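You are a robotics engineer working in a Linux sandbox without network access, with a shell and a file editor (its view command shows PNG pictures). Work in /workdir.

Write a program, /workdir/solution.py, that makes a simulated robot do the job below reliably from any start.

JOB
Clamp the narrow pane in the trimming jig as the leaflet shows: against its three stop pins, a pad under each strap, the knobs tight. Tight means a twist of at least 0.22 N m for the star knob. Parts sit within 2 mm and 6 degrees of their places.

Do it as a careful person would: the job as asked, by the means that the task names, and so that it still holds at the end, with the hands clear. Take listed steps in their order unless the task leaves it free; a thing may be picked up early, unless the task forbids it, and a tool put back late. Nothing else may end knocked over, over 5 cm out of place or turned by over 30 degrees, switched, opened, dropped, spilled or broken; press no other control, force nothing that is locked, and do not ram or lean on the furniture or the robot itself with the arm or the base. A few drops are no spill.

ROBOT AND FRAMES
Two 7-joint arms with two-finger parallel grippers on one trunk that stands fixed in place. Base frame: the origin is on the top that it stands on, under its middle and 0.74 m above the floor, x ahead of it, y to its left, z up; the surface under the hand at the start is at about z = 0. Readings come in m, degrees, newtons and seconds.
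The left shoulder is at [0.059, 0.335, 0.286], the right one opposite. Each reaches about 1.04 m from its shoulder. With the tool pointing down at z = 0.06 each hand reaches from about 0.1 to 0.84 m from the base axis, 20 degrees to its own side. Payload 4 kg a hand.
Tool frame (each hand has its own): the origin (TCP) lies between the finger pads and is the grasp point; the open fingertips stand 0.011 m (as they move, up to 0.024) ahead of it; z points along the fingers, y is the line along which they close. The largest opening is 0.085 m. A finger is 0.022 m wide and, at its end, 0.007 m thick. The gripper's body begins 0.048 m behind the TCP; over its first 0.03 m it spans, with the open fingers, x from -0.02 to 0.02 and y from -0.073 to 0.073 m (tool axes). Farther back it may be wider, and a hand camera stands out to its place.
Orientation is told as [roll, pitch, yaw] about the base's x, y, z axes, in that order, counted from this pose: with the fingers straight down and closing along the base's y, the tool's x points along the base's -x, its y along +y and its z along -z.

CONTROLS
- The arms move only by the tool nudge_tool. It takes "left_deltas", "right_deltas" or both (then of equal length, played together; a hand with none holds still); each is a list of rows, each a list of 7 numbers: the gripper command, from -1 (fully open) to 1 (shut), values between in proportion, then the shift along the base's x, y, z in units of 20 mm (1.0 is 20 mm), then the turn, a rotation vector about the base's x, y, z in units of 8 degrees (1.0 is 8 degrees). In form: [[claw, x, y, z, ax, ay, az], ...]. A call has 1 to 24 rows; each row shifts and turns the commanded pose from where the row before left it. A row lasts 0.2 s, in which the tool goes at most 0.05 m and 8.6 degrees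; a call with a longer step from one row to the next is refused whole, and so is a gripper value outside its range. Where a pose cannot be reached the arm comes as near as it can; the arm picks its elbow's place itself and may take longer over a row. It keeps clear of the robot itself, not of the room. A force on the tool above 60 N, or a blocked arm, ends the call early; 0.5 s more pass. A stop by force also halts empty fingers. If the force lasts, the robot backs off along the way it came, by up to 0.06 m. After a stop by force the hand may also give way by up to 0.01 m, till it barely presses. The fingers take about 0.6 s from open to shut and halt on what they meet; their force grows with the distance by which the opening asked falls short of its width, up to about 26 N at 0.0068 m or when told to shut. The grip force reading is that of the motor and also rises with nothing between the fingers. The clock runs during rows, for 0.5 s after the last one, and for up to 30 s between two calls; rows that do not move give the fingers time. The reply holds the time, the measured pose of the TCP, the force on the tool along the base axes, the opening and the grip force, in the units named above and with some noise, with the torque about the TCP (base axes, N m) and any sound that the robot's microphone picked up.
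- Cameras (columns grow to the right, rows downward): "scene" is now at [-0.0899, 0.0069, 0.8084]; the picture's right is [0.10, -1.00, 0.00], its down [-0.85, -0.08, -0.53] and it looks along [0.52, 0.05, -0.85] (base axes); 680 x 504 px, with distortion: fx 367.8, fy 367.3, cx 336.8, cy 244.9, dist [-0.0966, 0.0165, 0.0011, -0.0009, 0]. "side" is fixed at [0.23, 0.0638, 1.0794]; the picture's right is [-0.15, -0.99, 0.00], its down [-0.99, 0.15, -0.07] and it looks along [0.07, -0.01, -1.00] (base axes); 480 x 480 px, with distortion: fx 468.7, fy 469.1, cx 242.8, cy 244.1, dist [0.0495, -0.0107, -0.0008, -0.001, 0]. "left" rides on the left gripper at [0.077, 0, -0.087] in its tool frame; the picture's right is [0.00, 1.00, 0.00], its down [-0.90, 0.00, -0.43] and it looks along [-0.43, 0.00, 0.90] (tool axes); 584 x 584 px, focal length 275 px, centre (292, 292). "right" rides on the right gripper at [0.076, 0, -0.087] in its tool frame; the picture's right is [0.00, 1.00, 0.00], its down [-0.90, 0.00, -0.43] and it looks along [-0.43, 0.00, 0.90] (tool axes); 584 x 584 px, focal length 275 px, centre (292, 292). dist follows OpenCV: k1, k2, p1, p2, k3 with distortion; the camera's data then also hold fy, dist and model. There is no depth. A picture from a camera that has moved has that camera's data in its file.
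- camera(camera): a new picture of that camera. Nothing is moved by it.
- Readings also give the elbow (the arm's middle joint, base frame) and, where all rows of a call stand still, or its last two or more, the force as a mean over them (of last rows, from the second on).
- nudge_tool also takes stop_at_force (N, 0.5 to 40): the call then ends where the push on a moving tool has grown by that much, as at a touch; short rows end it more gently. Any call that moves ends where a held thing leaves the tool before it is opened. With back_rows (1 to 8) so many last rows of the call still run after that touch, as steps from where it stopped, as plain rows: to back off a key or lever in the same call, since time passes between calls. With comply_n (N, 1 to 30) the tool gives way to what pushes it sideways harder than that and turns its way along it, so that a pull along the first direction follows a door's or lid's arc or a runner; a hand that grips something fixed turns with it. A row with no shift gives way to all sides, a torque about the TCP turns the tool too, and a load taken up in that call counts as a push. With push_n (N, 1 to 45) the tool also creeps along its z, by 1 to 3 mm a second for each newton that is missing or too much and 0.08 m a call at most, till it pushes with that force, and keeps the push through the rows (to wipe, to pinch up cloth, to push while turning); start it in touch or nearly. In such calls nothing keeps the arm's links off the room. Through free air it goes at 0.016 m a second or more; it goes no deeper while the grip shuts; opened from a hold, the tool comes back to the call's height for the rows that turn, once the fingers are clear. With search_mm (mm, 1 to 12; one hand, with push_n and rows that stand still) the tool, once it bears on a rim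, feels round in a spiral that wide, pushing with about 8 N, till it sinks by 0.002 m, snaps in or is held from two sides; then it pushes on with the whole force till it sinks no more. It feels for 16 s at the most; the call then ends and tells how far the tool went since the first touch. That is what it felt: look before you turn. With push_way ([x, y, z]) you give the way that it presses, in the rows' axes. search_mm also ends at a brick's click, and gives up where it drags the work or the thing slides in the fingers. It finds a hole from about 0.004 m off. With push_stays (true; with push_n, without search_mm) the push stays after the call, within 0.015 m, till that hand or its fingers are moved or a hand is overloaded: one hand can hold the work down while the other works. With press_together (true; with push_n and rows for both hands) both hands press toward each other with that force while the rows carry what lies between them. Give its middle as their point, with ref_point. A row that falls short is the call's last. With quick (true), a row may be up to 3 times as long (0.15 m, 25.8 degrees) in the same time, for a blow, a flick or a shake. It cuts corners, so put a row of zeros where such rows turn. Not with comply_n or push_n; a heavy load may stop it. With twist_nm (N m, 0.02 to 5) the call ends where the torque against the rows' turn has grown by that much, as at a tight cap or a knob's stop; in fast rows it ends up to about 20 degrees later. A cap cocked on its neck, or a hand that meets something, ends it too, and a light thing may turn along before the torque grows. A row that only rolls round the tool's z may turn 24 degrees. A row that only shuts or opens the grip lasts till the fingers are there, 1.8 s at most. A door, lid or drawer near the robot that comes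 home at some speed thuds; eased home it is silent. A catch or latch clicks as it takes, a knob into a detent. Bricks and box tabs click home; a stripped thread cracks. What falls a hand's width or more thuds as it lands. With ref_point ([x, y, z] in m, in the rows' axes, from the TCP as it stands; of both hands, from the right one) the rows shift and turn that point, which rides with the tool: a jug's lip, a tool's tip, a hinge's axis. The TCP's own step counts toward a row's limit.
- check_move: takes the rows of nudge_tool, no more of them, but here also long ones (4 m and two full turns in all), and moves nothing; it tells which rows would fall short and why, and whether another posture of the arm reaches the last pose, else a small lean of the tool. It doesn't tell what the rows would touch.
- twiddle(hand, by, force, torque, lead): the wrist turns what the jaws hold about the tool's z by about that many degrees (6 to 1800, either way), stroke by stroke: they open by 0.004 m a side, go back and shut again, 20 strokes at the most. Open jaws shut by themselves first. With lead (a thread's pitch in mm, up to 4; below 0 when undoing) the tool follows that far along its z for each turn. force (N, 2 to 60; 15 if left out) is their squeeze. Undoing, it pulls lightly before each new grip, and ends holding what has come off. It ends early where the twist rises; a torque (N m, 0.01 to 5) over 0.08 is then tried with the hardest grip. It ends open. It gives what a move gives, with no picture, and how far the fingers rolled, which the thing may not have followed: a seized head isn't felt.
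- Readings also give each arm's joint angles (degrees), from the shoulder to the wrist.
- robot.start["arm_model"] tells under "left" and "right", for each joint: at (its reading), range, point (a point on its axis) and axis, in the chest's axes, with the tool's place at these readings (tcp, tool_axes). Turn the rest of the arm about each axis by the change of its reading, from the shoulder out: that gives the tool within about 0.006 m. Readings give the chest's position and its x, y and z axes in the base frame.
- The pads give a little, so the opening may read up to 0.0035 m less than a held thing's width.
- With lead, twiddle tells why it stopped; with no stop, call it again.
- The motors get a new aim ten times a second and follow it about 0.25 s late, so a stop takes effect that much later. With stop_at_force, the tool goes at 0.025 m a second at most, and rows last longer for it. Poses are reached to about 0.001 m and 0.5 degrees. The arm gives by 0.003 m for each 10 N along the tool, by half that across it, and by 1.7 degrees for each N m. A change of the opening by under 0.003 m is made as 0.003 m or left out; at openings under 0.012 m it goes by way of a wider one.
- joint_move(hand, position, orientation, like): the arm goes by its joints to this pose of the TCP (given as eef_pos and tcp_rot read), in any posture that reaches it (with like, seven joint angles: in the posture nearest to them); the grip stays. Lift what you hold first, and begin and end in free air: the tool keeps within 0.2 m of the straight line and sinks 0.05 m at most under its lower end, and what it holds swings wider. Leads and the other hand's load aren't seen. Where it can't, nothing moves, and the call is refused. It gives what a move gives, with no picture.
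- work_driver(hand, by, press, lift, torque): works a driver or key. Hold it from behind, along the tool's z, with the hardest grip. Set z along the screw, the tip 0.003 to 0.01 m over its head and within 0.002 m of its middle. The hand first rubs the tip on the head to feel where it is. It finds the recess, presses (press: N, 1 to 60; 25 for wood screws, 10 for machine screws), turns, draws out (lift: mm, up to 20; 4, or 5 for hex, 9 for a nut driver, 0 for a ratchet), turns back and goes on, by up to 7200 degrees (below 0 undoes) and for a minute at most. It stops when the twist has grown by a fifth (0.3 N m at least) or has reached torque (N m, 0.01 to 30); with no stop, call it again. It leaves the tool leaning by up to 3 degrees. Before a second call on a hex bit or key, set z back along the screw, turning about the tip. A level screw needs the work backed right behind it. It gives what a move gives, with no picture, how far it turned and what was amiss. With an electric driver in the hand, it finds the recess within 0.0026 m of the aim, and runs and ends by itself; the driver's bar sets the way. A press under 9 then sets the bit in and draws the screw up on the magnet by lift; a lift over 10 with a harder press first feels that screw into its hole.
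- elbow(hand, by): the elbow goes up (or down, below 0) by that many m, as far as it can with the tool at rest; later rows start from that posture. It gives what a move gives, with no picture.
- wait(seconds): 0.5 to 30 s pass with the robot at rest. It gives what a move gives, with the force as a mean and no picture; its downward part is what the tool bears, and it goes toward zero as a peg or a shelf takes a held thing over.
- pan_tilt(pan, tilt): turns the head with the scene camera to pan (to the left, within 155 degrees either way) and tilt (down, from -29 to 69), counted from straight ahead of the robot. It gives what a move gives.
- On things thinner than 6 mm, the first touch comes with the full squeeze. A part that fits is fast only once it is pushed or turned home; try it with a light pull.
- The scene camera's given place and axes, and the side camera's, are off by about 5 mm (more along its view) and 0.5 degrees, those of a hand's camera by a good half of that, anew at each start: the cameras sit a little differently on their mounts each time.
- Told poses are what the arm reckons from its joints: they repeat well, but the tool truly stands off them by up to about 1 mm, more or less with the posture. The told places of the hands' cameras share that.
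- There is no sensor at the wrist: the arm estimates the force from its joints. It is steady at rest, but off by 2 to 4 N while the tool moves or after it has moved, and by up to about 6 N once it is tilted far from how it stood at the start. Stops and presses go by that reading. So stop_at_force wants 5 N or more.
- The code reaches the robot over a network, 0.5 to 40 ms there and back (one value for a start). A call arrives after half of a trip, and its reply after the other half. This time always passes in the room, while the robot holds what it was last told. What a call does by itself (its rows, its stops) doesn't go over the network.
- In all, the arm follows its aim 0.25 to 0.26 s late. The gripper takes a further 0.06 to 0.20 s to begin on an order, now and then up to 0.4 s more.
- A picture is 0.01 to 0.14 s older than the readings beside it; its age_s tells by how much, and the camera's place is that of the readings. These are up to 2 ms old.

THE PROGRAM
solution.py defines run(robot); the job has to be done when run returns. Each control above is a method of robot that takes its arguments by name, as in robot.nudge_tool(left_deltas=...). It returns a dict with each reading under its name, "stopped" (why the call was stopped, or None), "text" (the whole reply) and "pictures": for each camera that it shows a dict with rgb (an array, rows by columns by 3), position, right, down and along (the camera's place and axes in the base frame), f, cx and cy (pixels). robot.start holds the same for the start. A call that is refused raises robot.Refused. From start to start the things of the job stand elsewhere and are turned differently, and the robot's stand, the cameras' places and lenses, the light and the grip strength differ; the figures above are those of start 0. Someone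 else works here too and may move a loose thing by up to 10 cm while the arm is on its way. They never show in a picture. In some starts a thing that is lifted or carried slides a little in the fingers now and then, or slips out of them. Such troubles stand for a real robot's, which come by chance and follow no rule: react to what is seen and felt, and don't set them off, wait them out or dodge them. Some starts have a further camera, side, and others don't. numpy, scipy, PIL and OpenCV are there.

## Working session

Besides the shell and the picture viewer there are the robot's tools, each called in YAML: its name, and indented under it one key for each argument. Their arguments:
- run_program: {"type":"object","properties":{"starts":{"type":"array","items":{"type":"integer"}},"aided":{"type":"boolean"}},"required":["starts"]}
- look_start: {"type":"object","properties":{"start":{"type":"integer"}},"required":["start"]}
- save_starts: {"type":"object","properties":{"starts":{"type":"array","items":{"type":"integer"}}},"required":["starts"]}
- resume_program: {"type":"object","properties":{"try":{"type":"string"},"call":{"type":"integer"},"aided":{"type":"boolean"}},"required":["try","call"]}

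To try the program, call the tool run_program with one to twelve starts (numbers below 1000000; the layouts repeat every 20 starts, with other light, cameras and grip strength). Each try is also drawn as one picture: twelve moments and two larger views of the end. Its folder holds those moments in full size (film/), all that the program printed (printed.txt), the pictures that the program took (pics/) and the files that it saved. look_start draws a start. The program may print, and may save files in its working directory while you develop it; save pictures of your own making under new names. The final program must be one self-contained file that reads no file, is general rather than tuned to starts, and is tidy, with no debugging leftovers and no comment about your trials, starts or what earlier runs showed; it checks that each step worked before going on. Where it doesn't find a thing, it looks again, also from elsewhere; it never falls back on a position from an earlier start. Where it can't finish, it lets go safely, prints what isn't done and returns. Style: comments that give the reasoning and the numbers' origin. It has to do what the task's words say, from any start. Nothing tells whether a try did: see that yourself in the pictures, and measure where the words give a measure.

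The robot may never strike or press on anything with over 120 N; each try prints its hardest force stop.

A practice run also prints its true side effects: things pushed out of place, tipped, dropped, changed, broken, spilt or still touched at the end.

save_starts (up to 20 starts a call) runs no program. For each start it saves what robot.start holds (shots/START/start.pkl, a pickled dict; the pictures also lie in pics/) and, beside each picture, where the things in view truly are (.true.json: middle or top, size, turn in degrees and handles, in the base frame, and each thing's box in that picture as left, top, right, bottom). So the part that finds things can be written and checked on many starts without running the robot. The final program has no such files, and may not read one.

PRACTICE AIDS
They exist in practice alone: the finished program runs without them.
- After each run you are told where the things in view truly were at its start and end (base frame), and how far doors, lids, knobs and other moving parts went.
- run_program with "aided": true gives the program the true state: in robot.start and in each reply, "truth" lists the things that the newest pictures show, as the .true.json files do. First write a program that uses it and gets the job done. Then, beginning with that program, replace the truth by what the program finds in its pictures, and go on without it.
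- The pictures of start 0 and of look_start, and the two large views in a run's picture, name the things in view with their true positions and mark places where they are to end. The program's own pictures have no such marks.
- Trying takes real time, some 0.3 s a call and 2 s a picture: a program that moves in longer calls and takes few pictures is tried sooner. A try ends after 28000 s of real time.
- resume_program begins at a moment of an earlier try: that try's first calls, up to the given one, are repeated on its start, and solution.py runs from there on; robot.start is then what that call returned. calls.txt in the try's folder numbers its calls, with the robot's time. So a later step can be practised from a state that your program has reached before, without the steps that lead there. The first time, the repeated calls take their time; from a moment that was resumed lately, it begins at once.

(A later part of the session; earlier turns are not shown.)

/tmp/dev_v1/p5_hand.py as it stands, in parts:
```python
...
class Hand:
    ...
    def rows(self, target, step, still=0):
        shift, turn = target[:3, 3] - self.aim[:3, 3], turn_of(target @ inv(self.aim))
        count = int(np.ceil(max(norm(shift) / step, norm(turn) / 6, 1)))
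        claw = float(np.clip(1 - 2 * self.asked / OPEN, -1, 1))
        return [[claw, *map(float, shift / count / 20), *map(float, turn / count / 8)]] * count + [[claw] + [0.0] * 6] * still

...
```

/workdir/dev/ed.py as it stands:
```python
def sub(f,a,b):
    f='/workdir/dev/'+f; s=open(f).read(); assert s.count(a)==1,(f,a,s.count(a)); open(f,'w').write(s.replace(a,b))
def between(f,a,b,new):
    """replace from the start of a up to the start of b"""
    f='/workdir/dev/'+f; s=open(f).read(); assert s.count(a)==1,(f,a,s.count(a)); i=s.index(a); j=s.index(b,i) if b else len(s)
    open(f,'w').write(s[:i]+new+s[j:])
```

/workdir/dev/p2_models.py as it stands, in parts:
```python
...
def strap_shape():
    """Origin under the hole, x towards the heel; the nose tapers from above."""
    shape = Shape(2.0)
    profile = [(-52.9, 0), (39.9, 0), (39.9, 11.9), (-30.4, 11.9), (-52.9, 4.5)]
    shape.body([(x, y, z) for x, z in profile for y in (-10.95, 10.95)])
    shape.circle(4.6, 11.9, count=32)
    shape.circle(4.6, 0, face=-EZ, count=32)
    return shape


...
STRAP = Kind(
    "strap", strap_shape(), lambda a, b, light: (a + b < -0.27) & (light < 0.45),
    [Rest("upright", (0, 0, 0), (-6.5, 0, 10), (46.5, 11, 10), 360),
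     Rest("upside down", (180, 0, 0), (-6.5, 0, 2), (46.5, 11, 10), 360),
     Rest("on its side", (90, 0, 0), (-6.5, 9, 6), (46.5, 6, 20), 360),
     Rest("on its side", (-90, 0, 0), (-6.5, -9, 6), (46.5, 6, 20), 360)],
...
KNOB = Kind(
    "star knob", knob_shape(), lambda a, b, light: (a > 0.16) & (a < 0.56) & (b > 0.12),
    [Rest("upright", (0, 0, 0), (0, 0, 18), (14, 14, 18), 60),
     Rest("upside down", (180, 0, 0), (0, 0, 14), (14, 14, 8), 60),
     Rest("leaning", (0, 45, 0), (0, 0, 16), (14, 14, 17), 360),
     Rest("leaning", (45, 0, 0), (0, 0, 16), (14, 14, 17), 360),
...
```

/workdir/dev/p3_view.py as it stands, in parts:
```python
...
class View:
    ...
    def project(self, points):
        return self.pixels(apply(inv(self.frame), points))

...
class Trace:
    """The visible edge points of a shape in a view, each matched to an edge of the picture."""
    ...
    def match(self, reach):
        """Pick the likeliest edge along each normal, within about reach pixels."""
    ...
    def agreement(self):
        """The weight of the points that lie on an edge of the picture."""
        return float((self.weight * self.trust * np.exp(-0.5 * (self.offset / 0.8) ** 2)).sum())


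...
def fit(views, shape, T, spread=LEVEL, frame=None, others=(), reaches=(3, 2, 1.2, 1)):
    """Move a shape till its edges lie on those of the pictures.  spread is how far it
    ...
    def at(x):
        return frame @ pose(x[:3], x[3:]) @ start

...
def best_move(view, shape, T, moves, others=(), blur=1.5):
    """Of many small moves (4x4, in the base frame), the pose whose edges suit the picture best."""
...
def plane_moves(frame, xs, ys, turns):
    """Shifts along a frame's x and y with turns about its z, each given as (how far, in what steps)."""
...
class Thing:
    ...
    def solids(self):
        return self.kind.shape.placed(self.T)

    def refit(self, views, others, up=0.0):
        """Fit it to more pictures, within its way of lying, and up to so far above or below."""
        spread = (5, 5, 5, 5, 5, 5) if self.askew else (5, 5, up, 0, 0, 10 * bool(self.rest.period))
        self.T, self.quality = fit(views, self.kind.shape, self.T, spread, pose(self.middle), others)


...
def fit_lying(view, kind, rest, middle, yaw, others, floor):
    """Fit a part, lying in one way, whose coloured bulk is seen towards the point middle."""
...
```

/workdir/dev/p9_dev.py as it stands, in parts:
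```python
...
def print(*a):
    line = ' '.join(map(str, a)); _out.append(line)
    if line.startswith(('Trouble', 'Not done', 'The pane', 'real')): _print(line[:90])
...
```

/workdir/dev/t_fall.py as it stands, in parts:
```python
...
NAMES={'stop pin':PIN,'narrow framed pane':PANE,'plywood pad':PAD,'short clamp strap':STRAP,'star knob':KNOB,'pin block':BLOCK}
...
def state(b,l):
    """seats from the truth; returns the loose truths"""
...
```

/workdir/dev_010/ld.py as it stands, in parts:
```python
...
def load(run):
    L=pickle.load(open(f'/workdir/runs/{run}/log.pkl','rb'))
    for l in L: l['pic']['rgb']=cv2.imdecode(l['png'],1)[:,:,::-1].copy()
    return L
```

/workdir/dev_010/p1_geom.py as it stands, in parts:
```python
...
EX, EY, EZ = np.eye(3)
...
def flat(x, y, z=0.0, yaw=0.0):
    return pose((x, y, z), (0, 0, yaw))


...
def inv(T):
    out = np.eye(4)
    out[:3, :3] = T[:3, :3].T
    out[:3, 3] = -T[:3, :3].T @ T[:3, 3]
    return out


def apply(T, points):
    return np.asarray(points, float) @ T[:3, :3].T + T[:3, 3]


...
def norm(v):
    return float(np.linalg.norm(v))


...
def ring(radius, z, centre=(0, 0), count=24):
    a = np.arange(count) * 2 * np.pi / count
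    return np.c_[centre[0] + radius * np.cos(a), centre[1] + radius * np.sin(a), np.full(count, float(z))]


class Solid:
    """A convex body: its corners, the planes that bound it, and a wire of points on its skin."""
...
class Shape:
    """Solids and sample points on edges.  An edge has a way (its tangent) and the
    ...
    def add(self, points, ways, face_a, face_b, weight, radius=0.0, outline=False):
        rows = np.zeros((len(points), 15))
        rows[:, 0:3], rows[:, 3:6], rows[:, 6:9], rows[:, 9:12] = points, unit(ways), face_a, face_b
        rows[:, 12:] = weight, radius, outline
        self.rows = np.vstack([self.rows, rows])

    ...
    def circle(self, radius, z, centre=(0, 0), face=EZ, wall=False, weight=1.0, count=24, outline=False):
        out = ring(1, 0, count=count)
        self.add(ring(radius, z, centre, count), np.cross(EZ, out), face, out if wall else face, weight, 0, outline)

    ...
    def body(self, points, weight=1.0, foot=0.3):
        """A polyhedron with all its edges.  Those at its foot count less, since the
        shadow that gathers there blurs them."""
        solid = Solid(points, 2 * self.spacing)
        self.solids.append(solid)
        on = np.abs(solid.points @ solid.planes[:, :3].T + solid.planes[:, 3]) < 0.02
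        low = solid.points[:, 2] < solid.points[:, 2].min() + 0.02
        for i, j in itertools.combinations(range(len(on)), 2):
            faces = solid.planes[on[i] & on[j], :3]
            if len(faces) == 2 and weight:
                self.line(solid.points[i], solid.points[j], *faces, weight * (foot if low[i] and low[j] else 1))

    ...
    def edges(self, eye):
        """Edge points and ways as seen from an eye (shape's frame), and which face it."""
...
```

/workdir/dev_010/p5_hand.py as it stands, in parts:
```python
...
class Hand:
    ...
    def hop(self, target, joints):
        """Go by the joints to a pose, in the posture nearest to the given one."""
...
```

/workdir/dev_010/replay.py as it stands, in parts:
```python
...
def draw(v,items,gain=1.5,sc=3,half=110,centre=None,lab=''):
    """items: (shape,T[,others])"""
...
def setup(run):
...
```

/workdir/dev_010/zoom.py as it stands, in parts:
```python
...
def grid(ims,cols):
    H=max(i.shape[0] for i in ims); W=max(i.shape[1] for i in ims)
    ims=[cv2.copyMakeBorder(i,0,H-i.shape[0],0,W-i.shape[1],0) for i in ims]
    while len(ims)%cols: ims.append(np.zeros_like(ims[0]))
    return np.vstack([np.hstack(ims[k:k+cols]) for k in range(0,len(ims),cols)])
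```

View /workdir/pics/m.png

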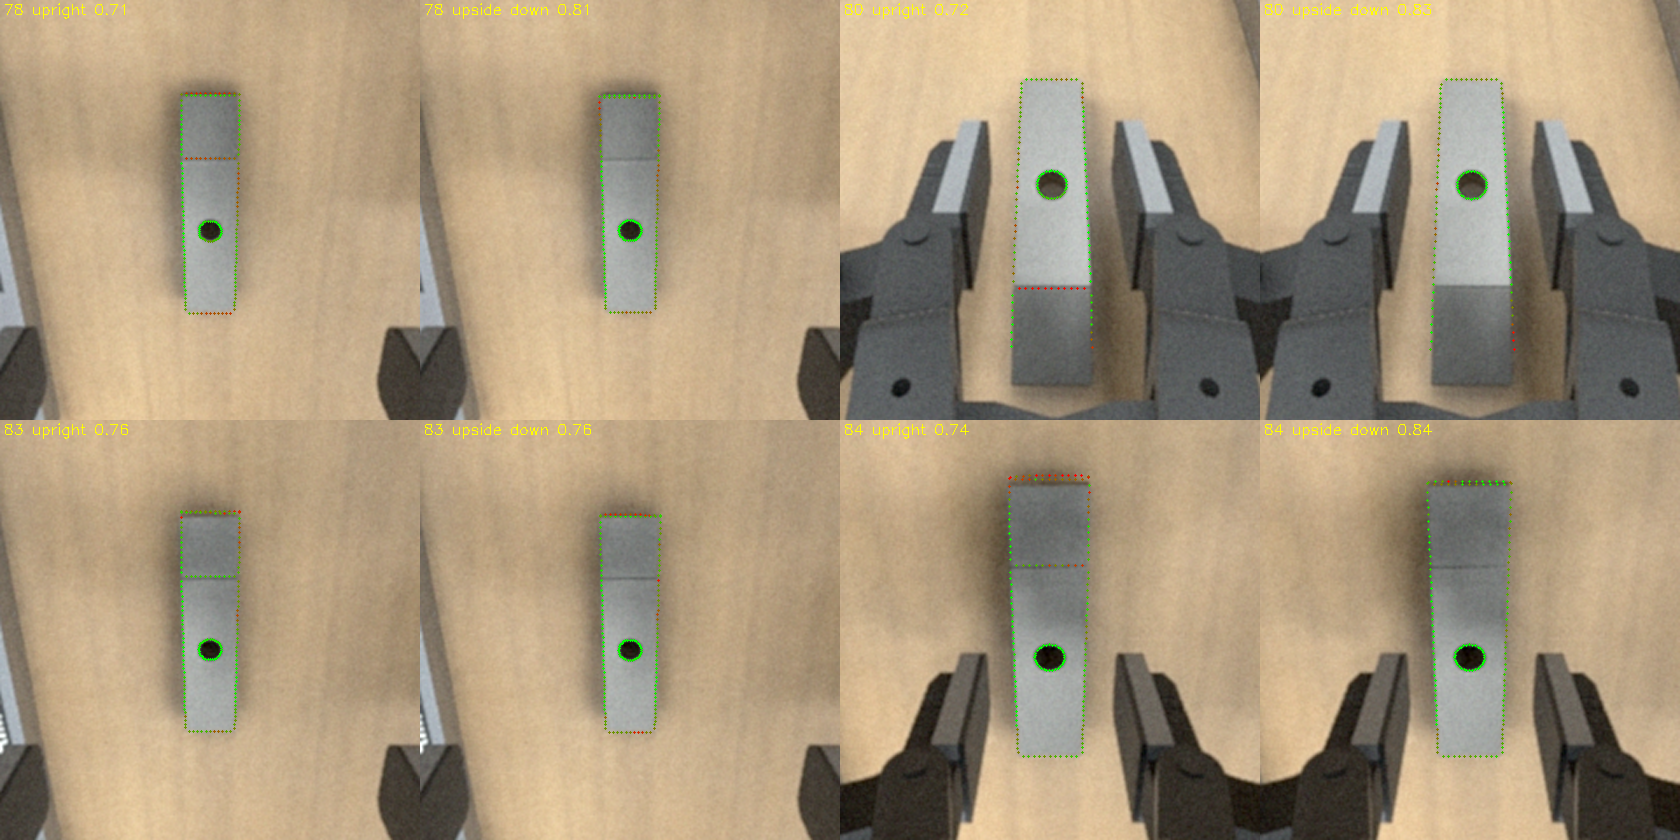

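```bash
cd /workdir/dev; cat > /tmp/e7.py <<'EOF'
exec(open('/workdir/dev/ed.py').read())
sub('p1_geom.py','''        """A polyhedron with all its edges.  Those at its foot count less, since the
        shadow that gathers there blurs them."""''','''        """A polyhedron with its sharp edges.  Those at its foot count less, since the
        shadow that gathers there blurs them."""''')
sub('p1_geom.py','if len(faces) == 2 and weight:','if len(faces) == 2 and faces[0] @ faces[1] < 0.9:')
sub('p2_models.py','(-30.4, 11.9)','(-30.0, 11.9)')
EOF
python3 /tmp/e7.py; grep -n "\.body(" p2_models.py
cat > t_flip.py <<'EOF'
import sys; exec(open('/workdir/dev/t_fall.py').read().split("\nif __name__")[0])
def nose(T,views,others):
    out=[]
    for v in views:
        t=Trace(v,STRAP.shape,T,others).match(1)
        m=(t.points[:,0]<-40); g=t.trust*np.exp(-0.5*(t.offset/0.8)**2)
        z=apply(T,t.points)[:,2]-apply(T,(0,0,6))[2]; up=T[2,2]>0
        top=m&((t.points[:,2]>2)==up)
        out.append((g[m].mean() if m.any() else -1, g[top].mean() if top.any() else -1))
    return np.array(out)
for d in sorted(glob.glob('/workdir/runs/01[12]*')):
    txt=open(d+'/dev.txt').read(); L=None
    for m in re.finditer(r'pick strap (upright|upside down)[^\n]*\n(?:[^\n]*hop[^\n]*\n)*\s*\[pic (\d+)[^\n]*\n[^\n]*things[^\n]*\n\s*\[pic (\d+)',txt):
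        if L is None: L,job,b=setup(os.path.basename(d))
        i,j=int(m[2]),int(m[3]); l=L['log'][j]; views=[at(b,i),at(b,j)]
        loose=[x for x in state(b,l) if x[0] is STRAP]
        if not loose: continue
        tcp=1000*np.array(l['read'][l['cam']+'_eef_pos']); k,c,t=min(loose,key=lambda x:norm(x[1]-tcp))
        if 3<t['tilt']<177: continue
        res=[]
        for rest in STRAP.rests[:2]:
            th=fit_lying(views[0],STRAP,rest,c+4*EZ,t['yaw']+90,[],c[2]-6); q1=th.quality; th.refit(views,[],0.5); res.append((q1,th.quality,nose(th.T,views,[])))
        side=apply(inv(th.T),views[1].eye)[0]
        true=int(t['tilt']>90); r,w=res[true],res[1-true]
        print(d[-8:],j,'UD' if true else '  ','camx %4d'%side,'single %.2f %+.2f two %.2f %+.2f'%(r[0],r[0]-w[0],r[1],r[1]-w[1]),'nose all',(r[2]-w[2])[:,0],'top',(r[2]-w[2])[:,1],r[2][:,1])
EOF
python3 t_flip.py
```

```text
21:    shape.body(corners((-75, 95), (-125, 125), (-PLATE, 0)), foot=0.05)
81:    shape.body(corners((-27, 27), (-75, 75), (0, 10.2)))
88:    shape.body(corners((-13.95, 13.95), (-19.95, 19.95), (0.1, 11.8)))
96:    shape.body([(x, y, z) for x, z in profile for y in (-10.95, 10.95)])
123:    shape.body(corners((-22, 22), (-75, 75), (0, 20)))
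tart1007 66    camx  -80 single 0.83 +0.00 two 0.78 +0.08 nose all [0.04 0.3 ] top [0.24 0.48] [0.84 0.82]
tart1010 49    camx   72 single 0.83 +0.04 two 0.79 +0.03 nose all [0.49 0.45] top [0.49 0.45] [0.78 0.71]
tart1010 53    camx   72 single 0.84 +0.00 two 0.77 +0.05 nose all [0.43 0.47] top [0.43 0.47] [0.69 0.73]
tart1018 52    camx   76 single 0.87 +0.03 two 0.82 +0.10 nose all [0.43 0.51] top [0.43 0.51] [0.72 0.77]
tart1018 56    camx   76 single 0.83 -0.02 two 0.81 +0.05 nose all [0.28 0.54] top [0.28 0.54] [0.66 0.76]
tart1000 74    camx  -78 single 0.80 -0.05 two 0.82 +0.05 nose all [0.05 0.42] top [0.31 0.64] [0.85 0.81]
tart1000 80    camx  -77 single 0.82 -0.03 two 0.81 +0.02 nose all [0.07 0.32] top [-0.12  0.49] [0.64 0.84]
tart1001 110    camx  -85 single 0.82 -0.05 two 0.82 -0.01 nose all [0.03 0.31] top [0.01 0.45] [0.6  0.65]
tart1001 114    camx  -82 single 0.83 -0.02 two 0.83 +0.07 nose all [0.04 0.38] top [0.24 0.51] [0.8  0.85]
tart1001 120    camx  -82 single 0.85 +0.02 two 0.84 +0.06 nose all [0.15 0.37] top [0.45 0.68] [0.9  0.85]
tart1002 102    camx  -78 single 0.83 -0.04 two 0.84 -0.00 nose all [0.04 0.31] top [0.1  0.56] [0.72 0.84]
tart1002 106    camx  -78 single 0.84 -0.03 two 0.84 +0.01 nose all [0.05 0.35] top [-0.12  0.56] [0.61 0.86]
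tart1002 112    camx   72 single 0.88 +0.01 two 0.86 +0.04 nose all [0.44 0.61] top [0.44 0.61] [0.9  0.82]
tart1003 64    camx  -80 single 0.82 -0.01 two 0.81 +0.01 nose all [0.04 0.43] top [0.19 0.63] [0.72 0.88]
tart1003 68    camx  -80 single 0.83 -0.03 two 0.82 +0.00 nose all [0.07 0.19] top [0.25 0.51] [0.82 0.84]
tart1003 74    camx   74 single 0.86 +0.01 two 0.84 +0.02 nose all [0.34 0.64] top [0.34 0.64] [0.83 0.81]
tart1003 78    camx  -80 single 0.79 -0.05 two 0.81 +0.02 nose all [0.14 0.38] top [0.26 0.53] [0.76 0.78]
tart1003 81    camx  -81 single 0.81 -0.03 two 0.81 +0.02 nose all [0.03 0.4 ] top [0.26 0.56] [0.78 0.82]
tart1003 84    camx  -81 single 0.82 -0.01 two 0.83 +0.04 nose all [0.09 0.45] top [0.26 0.62] [0.8  0.76]
tart1004 99    camx   77 single 0.84 +0.03 two 0.84 +0.03 nose all [0.34 0.57] top [0.34 0.57] [0.82 0.81]
tart1004 105    camx   77 single 0.87 -0.00 two 0.87 +0.03 nose all [0.43 0.68] top [0.43 0.68] [0.86 0.87]
tart1007 67    camx  -79 single 0.84 -0.04 two 0.84 +0.00 nose all [0.07 0.41] top [0.18 0.6 ] [0.72 0.88]
tart1007 73    camx  -81 single 0.83 -0.01 two 0.82 +0.11 nose all [0.11 0.4 ] top [0.24 0.65] [0.85 0.91]
tart1007 77    camx  -81 single 0.86 +0.02 two 0.83 +0.11 nose all [0.16 0.44] top [0.35 0.6 ] [0.96 0.91]
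tart1008 91    camx  -77 single 0.87 -0.01 two 0.85 +0.07 nose all [0.12 0.35] top [0.29 0.54] [0.91 0.91]
tart1008 95    camx  -77 single 0.87 +0.01 two 0.83 +0.04 nose all [0.11 0.23] top [0.23 0.5 ] [0.86 0.89]
tart1008 101    camx  -77 single 0.89 -0.01 two 0.89 +0.08 nose all [0.11 0.5 ] top [0.23 0.76] [0.86 0.92]
tart1008 105    camx  -77 single 0.84 -0.01 two 0.81 +0.02 nose all [0.17 0.2 ] top [0.38 0.53] [0.91 0.85]
tart1012 64    camx   73 single 0.83 +0.00 two 0.82 +0.00 nose all [0.39 0.32] top [0.39 0.32] [0.63 0.53]
tart1012 70    camx  -80 single 0.85 -0.01 two 0.86 +0.05 nose all [-0.03  0.28] top [0.11 0.48] [0.7  0.77]
tart1012 80    camx  -56 single 0.83 -0.05 two 0.78 -0.04 nose all [-0.05  0.19] top [-0.05  0.19] [0.82 0.66]
tart1012 84 UD camx  -80 single 0.76 +0.00 two 0.77 +0.01 nose all [0.03 0.32] top [0.21 0.25] [0.72 0.77]
tart1013 66    camx  -78 single 0.84 -0.01 two 0.81 +0.00 nose all [0.17 0.42] top [0.39 0.58] [0.84 0.77]
tart1013 70    camx  -78 single 0.86 -0.00 two 0.87 +0.05 nose all [0.04 0.42] top [0.29 0.68] [0.89 0.87]
tart1013 76    camx   71 single 0.83 +0.01 two 0.81 -0.00 nose all [0.41 0.54] top [0.41 0.54] [0.74 0.75]
tart1016 66    camx   73 single 0.87 -0.01 two 0.82 +0.07 nose all [0.37 0.46] top [0.37 0.46] [0.71 0.59]
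tart1016 71    camx   15 single 0.71 +0.03 two 0.71 +0.06 nose all [0.33 0.5 ] top [0.33 0.5 ] [0.73 0.81]
tart1016 79    camx   72 single 0.85 +0.03 two 0.82 +0.01 nose all [0.38 0.49] top [0.38 0.49] [0.59 0.62]
tart1017 59    camx   71 single 0.82 +0.01 two 0.82 +0.02 nose all [0.43 0.69] top [0.43 0.69] [0.76 0.85]
tart1017 65    camx   71 single 0.81 +0.07 two 0.77 +0.07 nose all [0.53 0.66] top [0.53 0.66] [0.77 0.84]
tart1017 69    camx   71 single 0.80 +0.05 two 0.75 +0.02 nose all [0.41 0.42] top [0.41 0.42] [0.56 0.59]
tart1019 70    camx  -76 single 0.84 -0.02 two 0.83 +0.02 nose all [0.07 0.37] top [0.28 0.6 ] [0.92 0.89]
tart1019 76    camx  -76 single 0.90 +0.02 two 0.89 +0.06 nose all [0.07 0.35] top [0.3  0.64] [0.85 0.86]
```

```bash
cd /workdir/dev; for s in 1012 1003 1008 1002 1007 1000; do echo $s; grep "\[pic\|DROP\|pick\|put\|Trouble" ../runs/012_start$s/dev.txt | sed -n '/DROP .* star/,$p' | cut -c1-70 | sed 's/ call.*//; s/\[pic//' | head -36 | tr '\n' ';' | sed 's/  */ /g'; echo; done
```

```text
1012
DROP jig star knob [ 417. -151. 117.];Trouble: DROPPED star knob.; 103; 104; 105; 106; pick star knob upright [ 394. -299. 18.] right lean 0 cost 0.4 sp; 107;Trouble: the part is no longer where it was.; 108; 109; 110; pick star knob upright [ 393. -299. 18.] right lean 0 cost 0.4 sp; 111;Trouble: the part is no longer where it was.; 112; 113; 114; pick star knob on its side [ 391. -297. 17.] left lean 30 cost 4.; 115;Trouble: the part is no longer where it was.; 116; 117; pick star knob upside down [ 400. -303. 8.] left lean 45 cost 4.; 118;Trouble: the part is no longer where it was.; 119; 120; 121; pick star knob upright [ 393. -299. 18.] right lean 0 cost 0.4 sp; 122;Trouble: the part is no longer where it was.; 123; 124; 125; pick star knob upside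 down [ 399. -302. 8.] right lean 30 cost 4;
1003
DROP lift star knob [ 181. -321. 92.];Trouble: DROPPED star knob.; 92; pick star knob upright [ 183. -325. 18.] left lean 15 cost 2.8 sp; 93; 94; 95; put star knob in left star knob [401. 46. 95.] lean 15 cost 2.7 s; 96; 97; put star knob in left star knob [396. 43. 94.] lean 11 cost 1.8 s; 98; 99; 100; 101; 102; 103; 104; 105; pick star knob upright [ 451. -336. 18.] right lean 0 cost 0.0 sp; 106; 107; 108; put star knob in right star knob [398. -46. 93.] lean 0 cost 0.2 s;DROP lift star knob [ 451. -336. 91.];Trouble: DROPPED star knob.; 109; 110; pick star knob upright [ 395. -260. 18.] right lean 0 cost 0.3 sp; 111;Trouble: the part is no longer where it was.; 112; 113; pick star knob upright [ 395. -260. 18.] right lean 0 cost 0.3 sp; 114;Trouble: the part is no longer where it was.;
1008
DROP jig star knob [ 336. -240. 118.];Trouble: DROPPED star knob.; 113; 114; 115; 116; 117; 118; 119; 120; 121; 122; 123; 124; pick star knob upright [ 346. -193. 38.] left lean 0 cost -4.2 sp; 125; pick star knob upright [ 260. -633. 18.] right lean 0 cost 0.1 sp; 126; 127; 128; put star knob in left star knob [ 347. -155. 93.] lean 0 cost 0.5; 129; 130; 131; 132; 133; 134; 135; 136; 137; 138; 139; 140; 141; 142; 143;
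1002
DROP tumble star knob [ 435. -279. 127.];Trouble: DROPPED star knob.; 134; pick star knob leaning [ 486. -179. 19.] right lean 0 cost -12.4 ; 135; pick star knob leaning [ 484. -179. 17.] right lean 18 cost 5.2 s; 136; 137; 138; put star knob on the bench [197. 13. 32.] lean 23 cost 4.1 spare ; 139; pick star knob on its side [197. 2. 17.] right lean 30 cost 5.6 ; 140; 141; 142; put star knob in right star knob [389. -29. 81.] lean 60 cost 7.7 ; 143; 144; 145; 146; 147; 148; 149; 150; 151;
1007
DROP tumble star knob [ 314. -184. 137.];Trouble: DROPPED star knob.; 98; 99; 100; pick star knob on its side [ 326. -280. 17.] left lean 0 cost 0.0; 101; 102; 103; put star knob on the bench [200. -4. 34.] lean 0 cost 0.7 spare 1; 104; pick star knob on its side [197. -3. 17.] left lean 30 cost 5.0 s; 105; 106; 107; put star knob in right star knob [383. -53. 81.] lean 60 cost 7.0 ; 108; 109; 110; 111; 112; 113; 114; 115; 116;
1000
DROP lift star knob [ 344. -218. 91.];Trouble: DROPPED star knob.; 99; pick star knob upright [ 345. -217. 18.] left lean 0 cost 0.0 spa; 100; 101; 102; put star knob in right star knob [399. 55. 93.] lean 0 cost 0.4 s; 103; 104; 105; 106; 107; 108; 109; 110; 111;
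```

```bash
cd /workdir/dev; cat > /tmp/d4.py <<'EOF'
import sys; exec(open('/workdir/dev/t_fall.py').read().split("\nif __name__")[0])
ims=[]
for run,idx,near in (('1012',(106,107,115,118),(394,-299)),('1003',(110,111,114),(395,-260)),('1008',(113,114,124,125,136),(346,-193)),('1002',(134,136,140),(484,-179))):
    L,job,b=setup('012_start'+run)
    for i in idx:
        l=L['log'][i]; v=at(b,i); tt=[t for t in l['read']['truth_of'] if 'knob' in t['name']]
        if not tt: continue
        t=min(tt,key=lambda t:norm(1000*np.array(t['centre'][:2])-near)); c=1000*np.array(t['centre']); print(run,i,l['cam'],c,t['yaw'],t['tilt'],t['foot_top_z'])
        ims.append(draw(v,[],centre=np.clip(v.project(c),0,583),half=56,sc=3,lab='%s %d tilt %d'%(run,i,t['tilt'])))
cv2.imwrite('/workdir/pics/m.png',grid(ims,5))
EOF
python3 /tmp/d4.py
```

```text
1012 106 scene [ 401. -303.   11.] 24.0 180 [0.0, 0.022]
1012 107 right [ 401. -303.   11.] 24.0 180 [0.0, 0.022]
1012 115 left [ 401. -303.   11.] 24.0 180 [0.0, 0.022]
1012 118 left [ 401. -303.   11.] 24.0 180 [0.0, 0.022]
1003 110 right [ 397. -270.   11.] -127.0 180 [0.0, 0.022]
1003 111 right [ 397. -270.   11.] -127.0 180 [0.0, 0.022]
1003 114 right [ 397. -270.   11.] -127.0 180 [0.0, 0.022]
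1008 113 right [ 351. -188.   31.] 63.0 180 [0.02, 0.042]
1008 114 right [ 351. -188.   31.] 63.0 180 [0.02, 0.042]
1008 124 left [ 351. -188.   31.] 63.0 180 [0.02, 0.042]
1008 125 left [ 351. -188.   31.] 63.0 180 [0.02, 0.042]
1008 136 right [ 351. -188.   31.] 63.0 180 [0.02, 0.042]
1002 134 right [ 484. -184.   15.] 109.0 53 [-0.009, 0.038]
1002 136 right [ 484. -184.   15.] 109.0 53 [-0.009, 0.038]
1002 140 right [399.  45.  63.] 143.0 0 [0.052, 0.074]
```

View /workdir/pics/m.png

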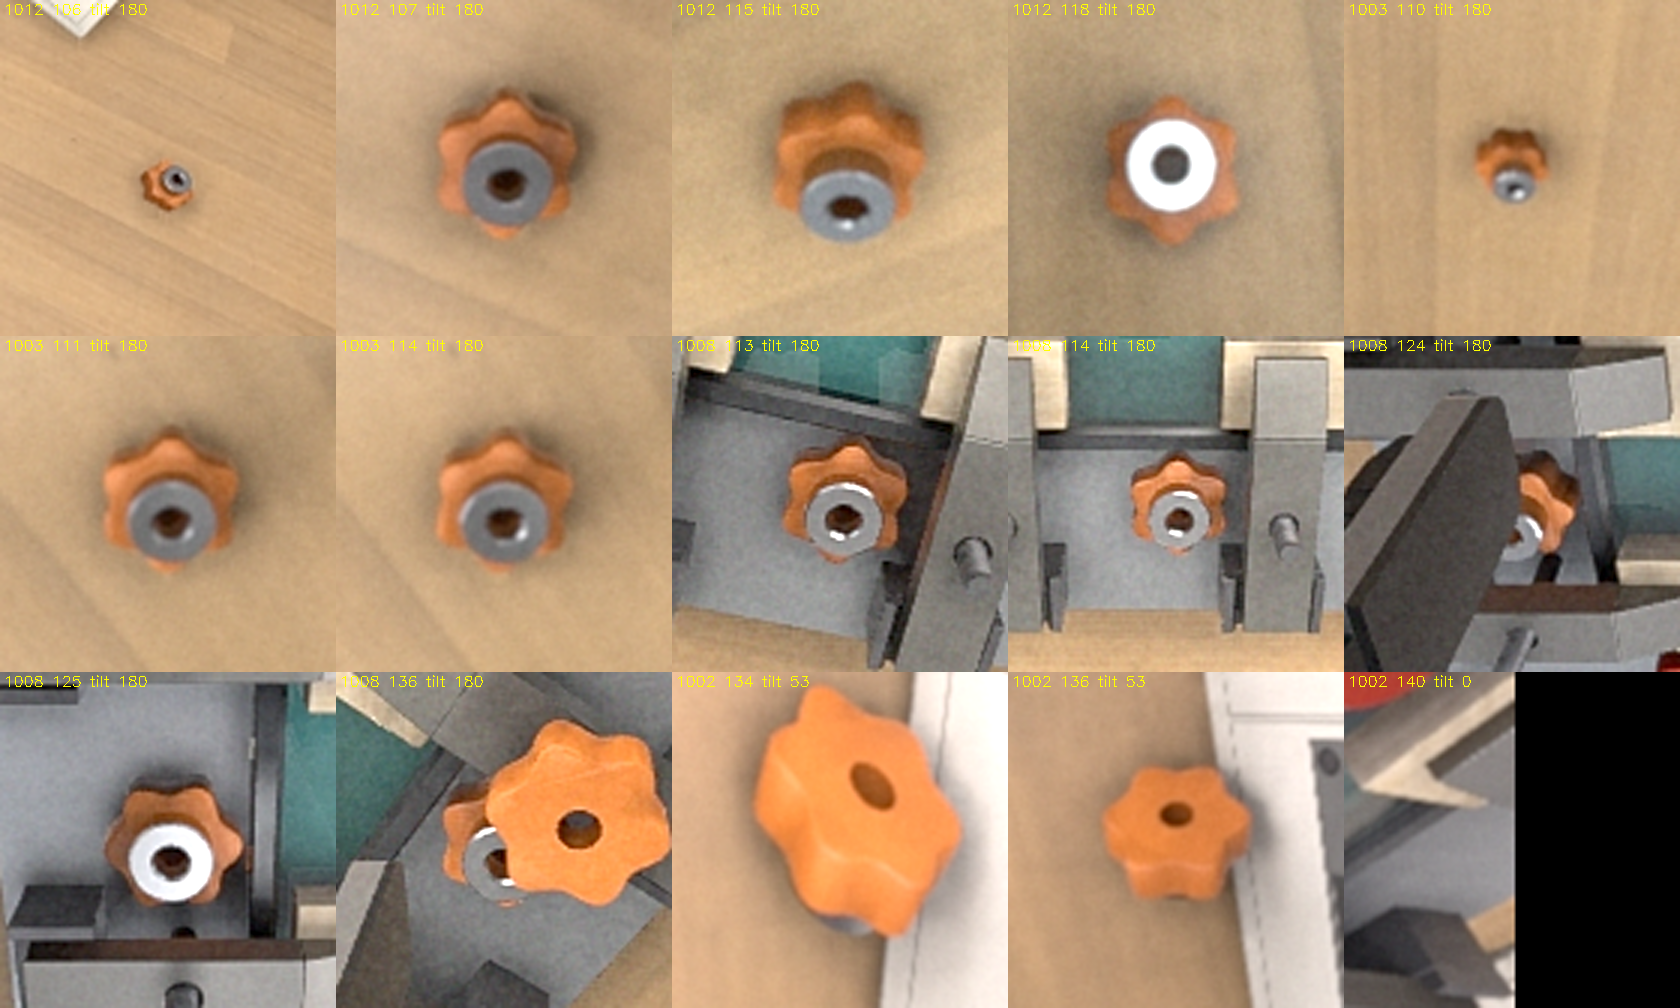

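```bash
cd /workdir/dev; cat > /tmp/d5.py <<'EOF'
import sys; exec(open('/workdir/dev/t_fall.py').read().split("\nif __name__")[0])
S=collections.defaultdict(set)
for d in sorted(glob.glob('/workdir/runs/01[12]*')):
    L=pickle.load(open(d+'/log.pkl','rb'))
    for i,l in enumerate(L['log']):
        for t in l['read']['truth_of']:
            if t['name'] in NAMES and t['tilt']>3 and t['centre'][2]<0.045: S[t['name']].add((t['tilt'],int(t['centre'][2]*1000),d[-12:-10]+d[-2:]))
for k,v in S.items(): print(k,sorted(v))
L,job,b=setup('012_start1012')
views=[at(b,i) for i in (107,115,118)]
T=flat(401,-303,0,24)@KNOB.rests[1].T
star=Shape(); star.rows=KNOB.shape.rows[:144]; star.solids=KNOB.shape.solids[:3]+[Solid(np.vstack([ring(10.5,0),ring(10.5,9)]))]
T,_=best_move(views[0],star,T,plane_moves(flat(401,-303),(3,.5),(3,.5),(30,2)))
T,q=fit(views,star,T,(3,3,0,0,0,10)); print(T,q)
def scan(v,z,rs,side=None):
    out=[]
    for r in rs:
        s=Shape(); s.circle(r,z,face=-EZ,count=48); t=Trace(v,s,T).match(1); out.append(t.agreement()/48)
    return np.array(out)
for v in views:
    for rs in (np.arange(3,6,.25),np.arange(7,12,.25)):
        a=scan(v,0,rs); print(rs[a.argmax()],a.max().round(2),end=' | ')
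    print()
ims=[draw(v,[(KNOB.shape,T)],half=45,sc=6) for v in views]
L,job,b=setup('012_start1007')
for i in (101,102,105,106):
    l=L['log'][i]; v=at(b,i); k,c,t=min([x for x in state(b,l) if x[0] is KNOB],key=lambda x:norm(x[1]-v.eye)); ims.append(draw(v,[],centre=v.project(c),half=54,sc=5))
cv2.imwrite('/workdir/pics/m.png',grid(ims[:6],3))
EOF
python3 /tmp/d5.py
```

```text
stop pin [(79, 28, '1219'), (90, 9, '1100'), (90, 9, '1101'), (90, 9, '1102'), (90, 9, '1106'), (90, 9, '1107'), (90, 9, '1110'), (90, 9, '1112'), (90, 9, '1116'), (90, 9, '1200'), (90, 9, '1201'), (90, 9, '1202'), (90, 9, '1204'), (90, 9, '1207'), (90, 9, '1208'), (90, 9, '1212'), (90, 9, '1213'), (90, 9, '1216'), (90, 9, '1217'), (90, 9, '1219'), (90, 29, '1100'), (90, 29, '1101'), (90, 29, '1105'), (90, 29, '1106'), (90, 29, '1107'), (90, 29, '1201'), (90, 29, '1202'), (90, 29, '1208'), (124, 16, '1202')]
narrow framed pane [(8, 17, '1208'), (9, 37, '1105'), (14, 23, '1201'), (15, 25, '1106'), (19, 29, '1103')]
short clamp strap [(14, 17, '1212'), (90, 11, '1201'), (91, 38, '1107'), (92, 38, '1107'), (93, 37, '1107'), (93, 38, '1107'), (161, 29, '1110'), (170, 34, '1107'), (180, 6, '1212')]
plywood pad [(4, 39, '1201'), (7, 36, '1207'), (20, 14, '1213'), (24, 41, '1201'), (90, 14, '1204'), (90, 34, '1118'), (90, 34, '1200'), (180, 6, '1118'), (180, 6, '1200'), (180, 6, '1204'), (180, 34, '1118'), (180, 34, '1200'), (180, 34, '1204'), (180, 41, '1118'), (180, 41, '1200'), (180, 41, '1204')]
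star knob [(53, 15, '1202'), (90, 17, '1202'), (90, 17, '1207'), (90, 17, '1212'), (180, 11, '1203'), (180, 11, '1212'), (180, 31, '1208')]
[[   0.91    0.41   -0.    402.35]
 [   0.41   -0.91   -0.   -303.16]
 [  -0.     -0.     -1.     22.  ]
 [   0.      0.      0.      1.  ]] 0.4788403696934572
3.75 0.64 | 10.5 0.61 | 
4.0 0.7 | 10.5 0.72 | 
4.5 0.77 | 10.25 0.75 | 
```

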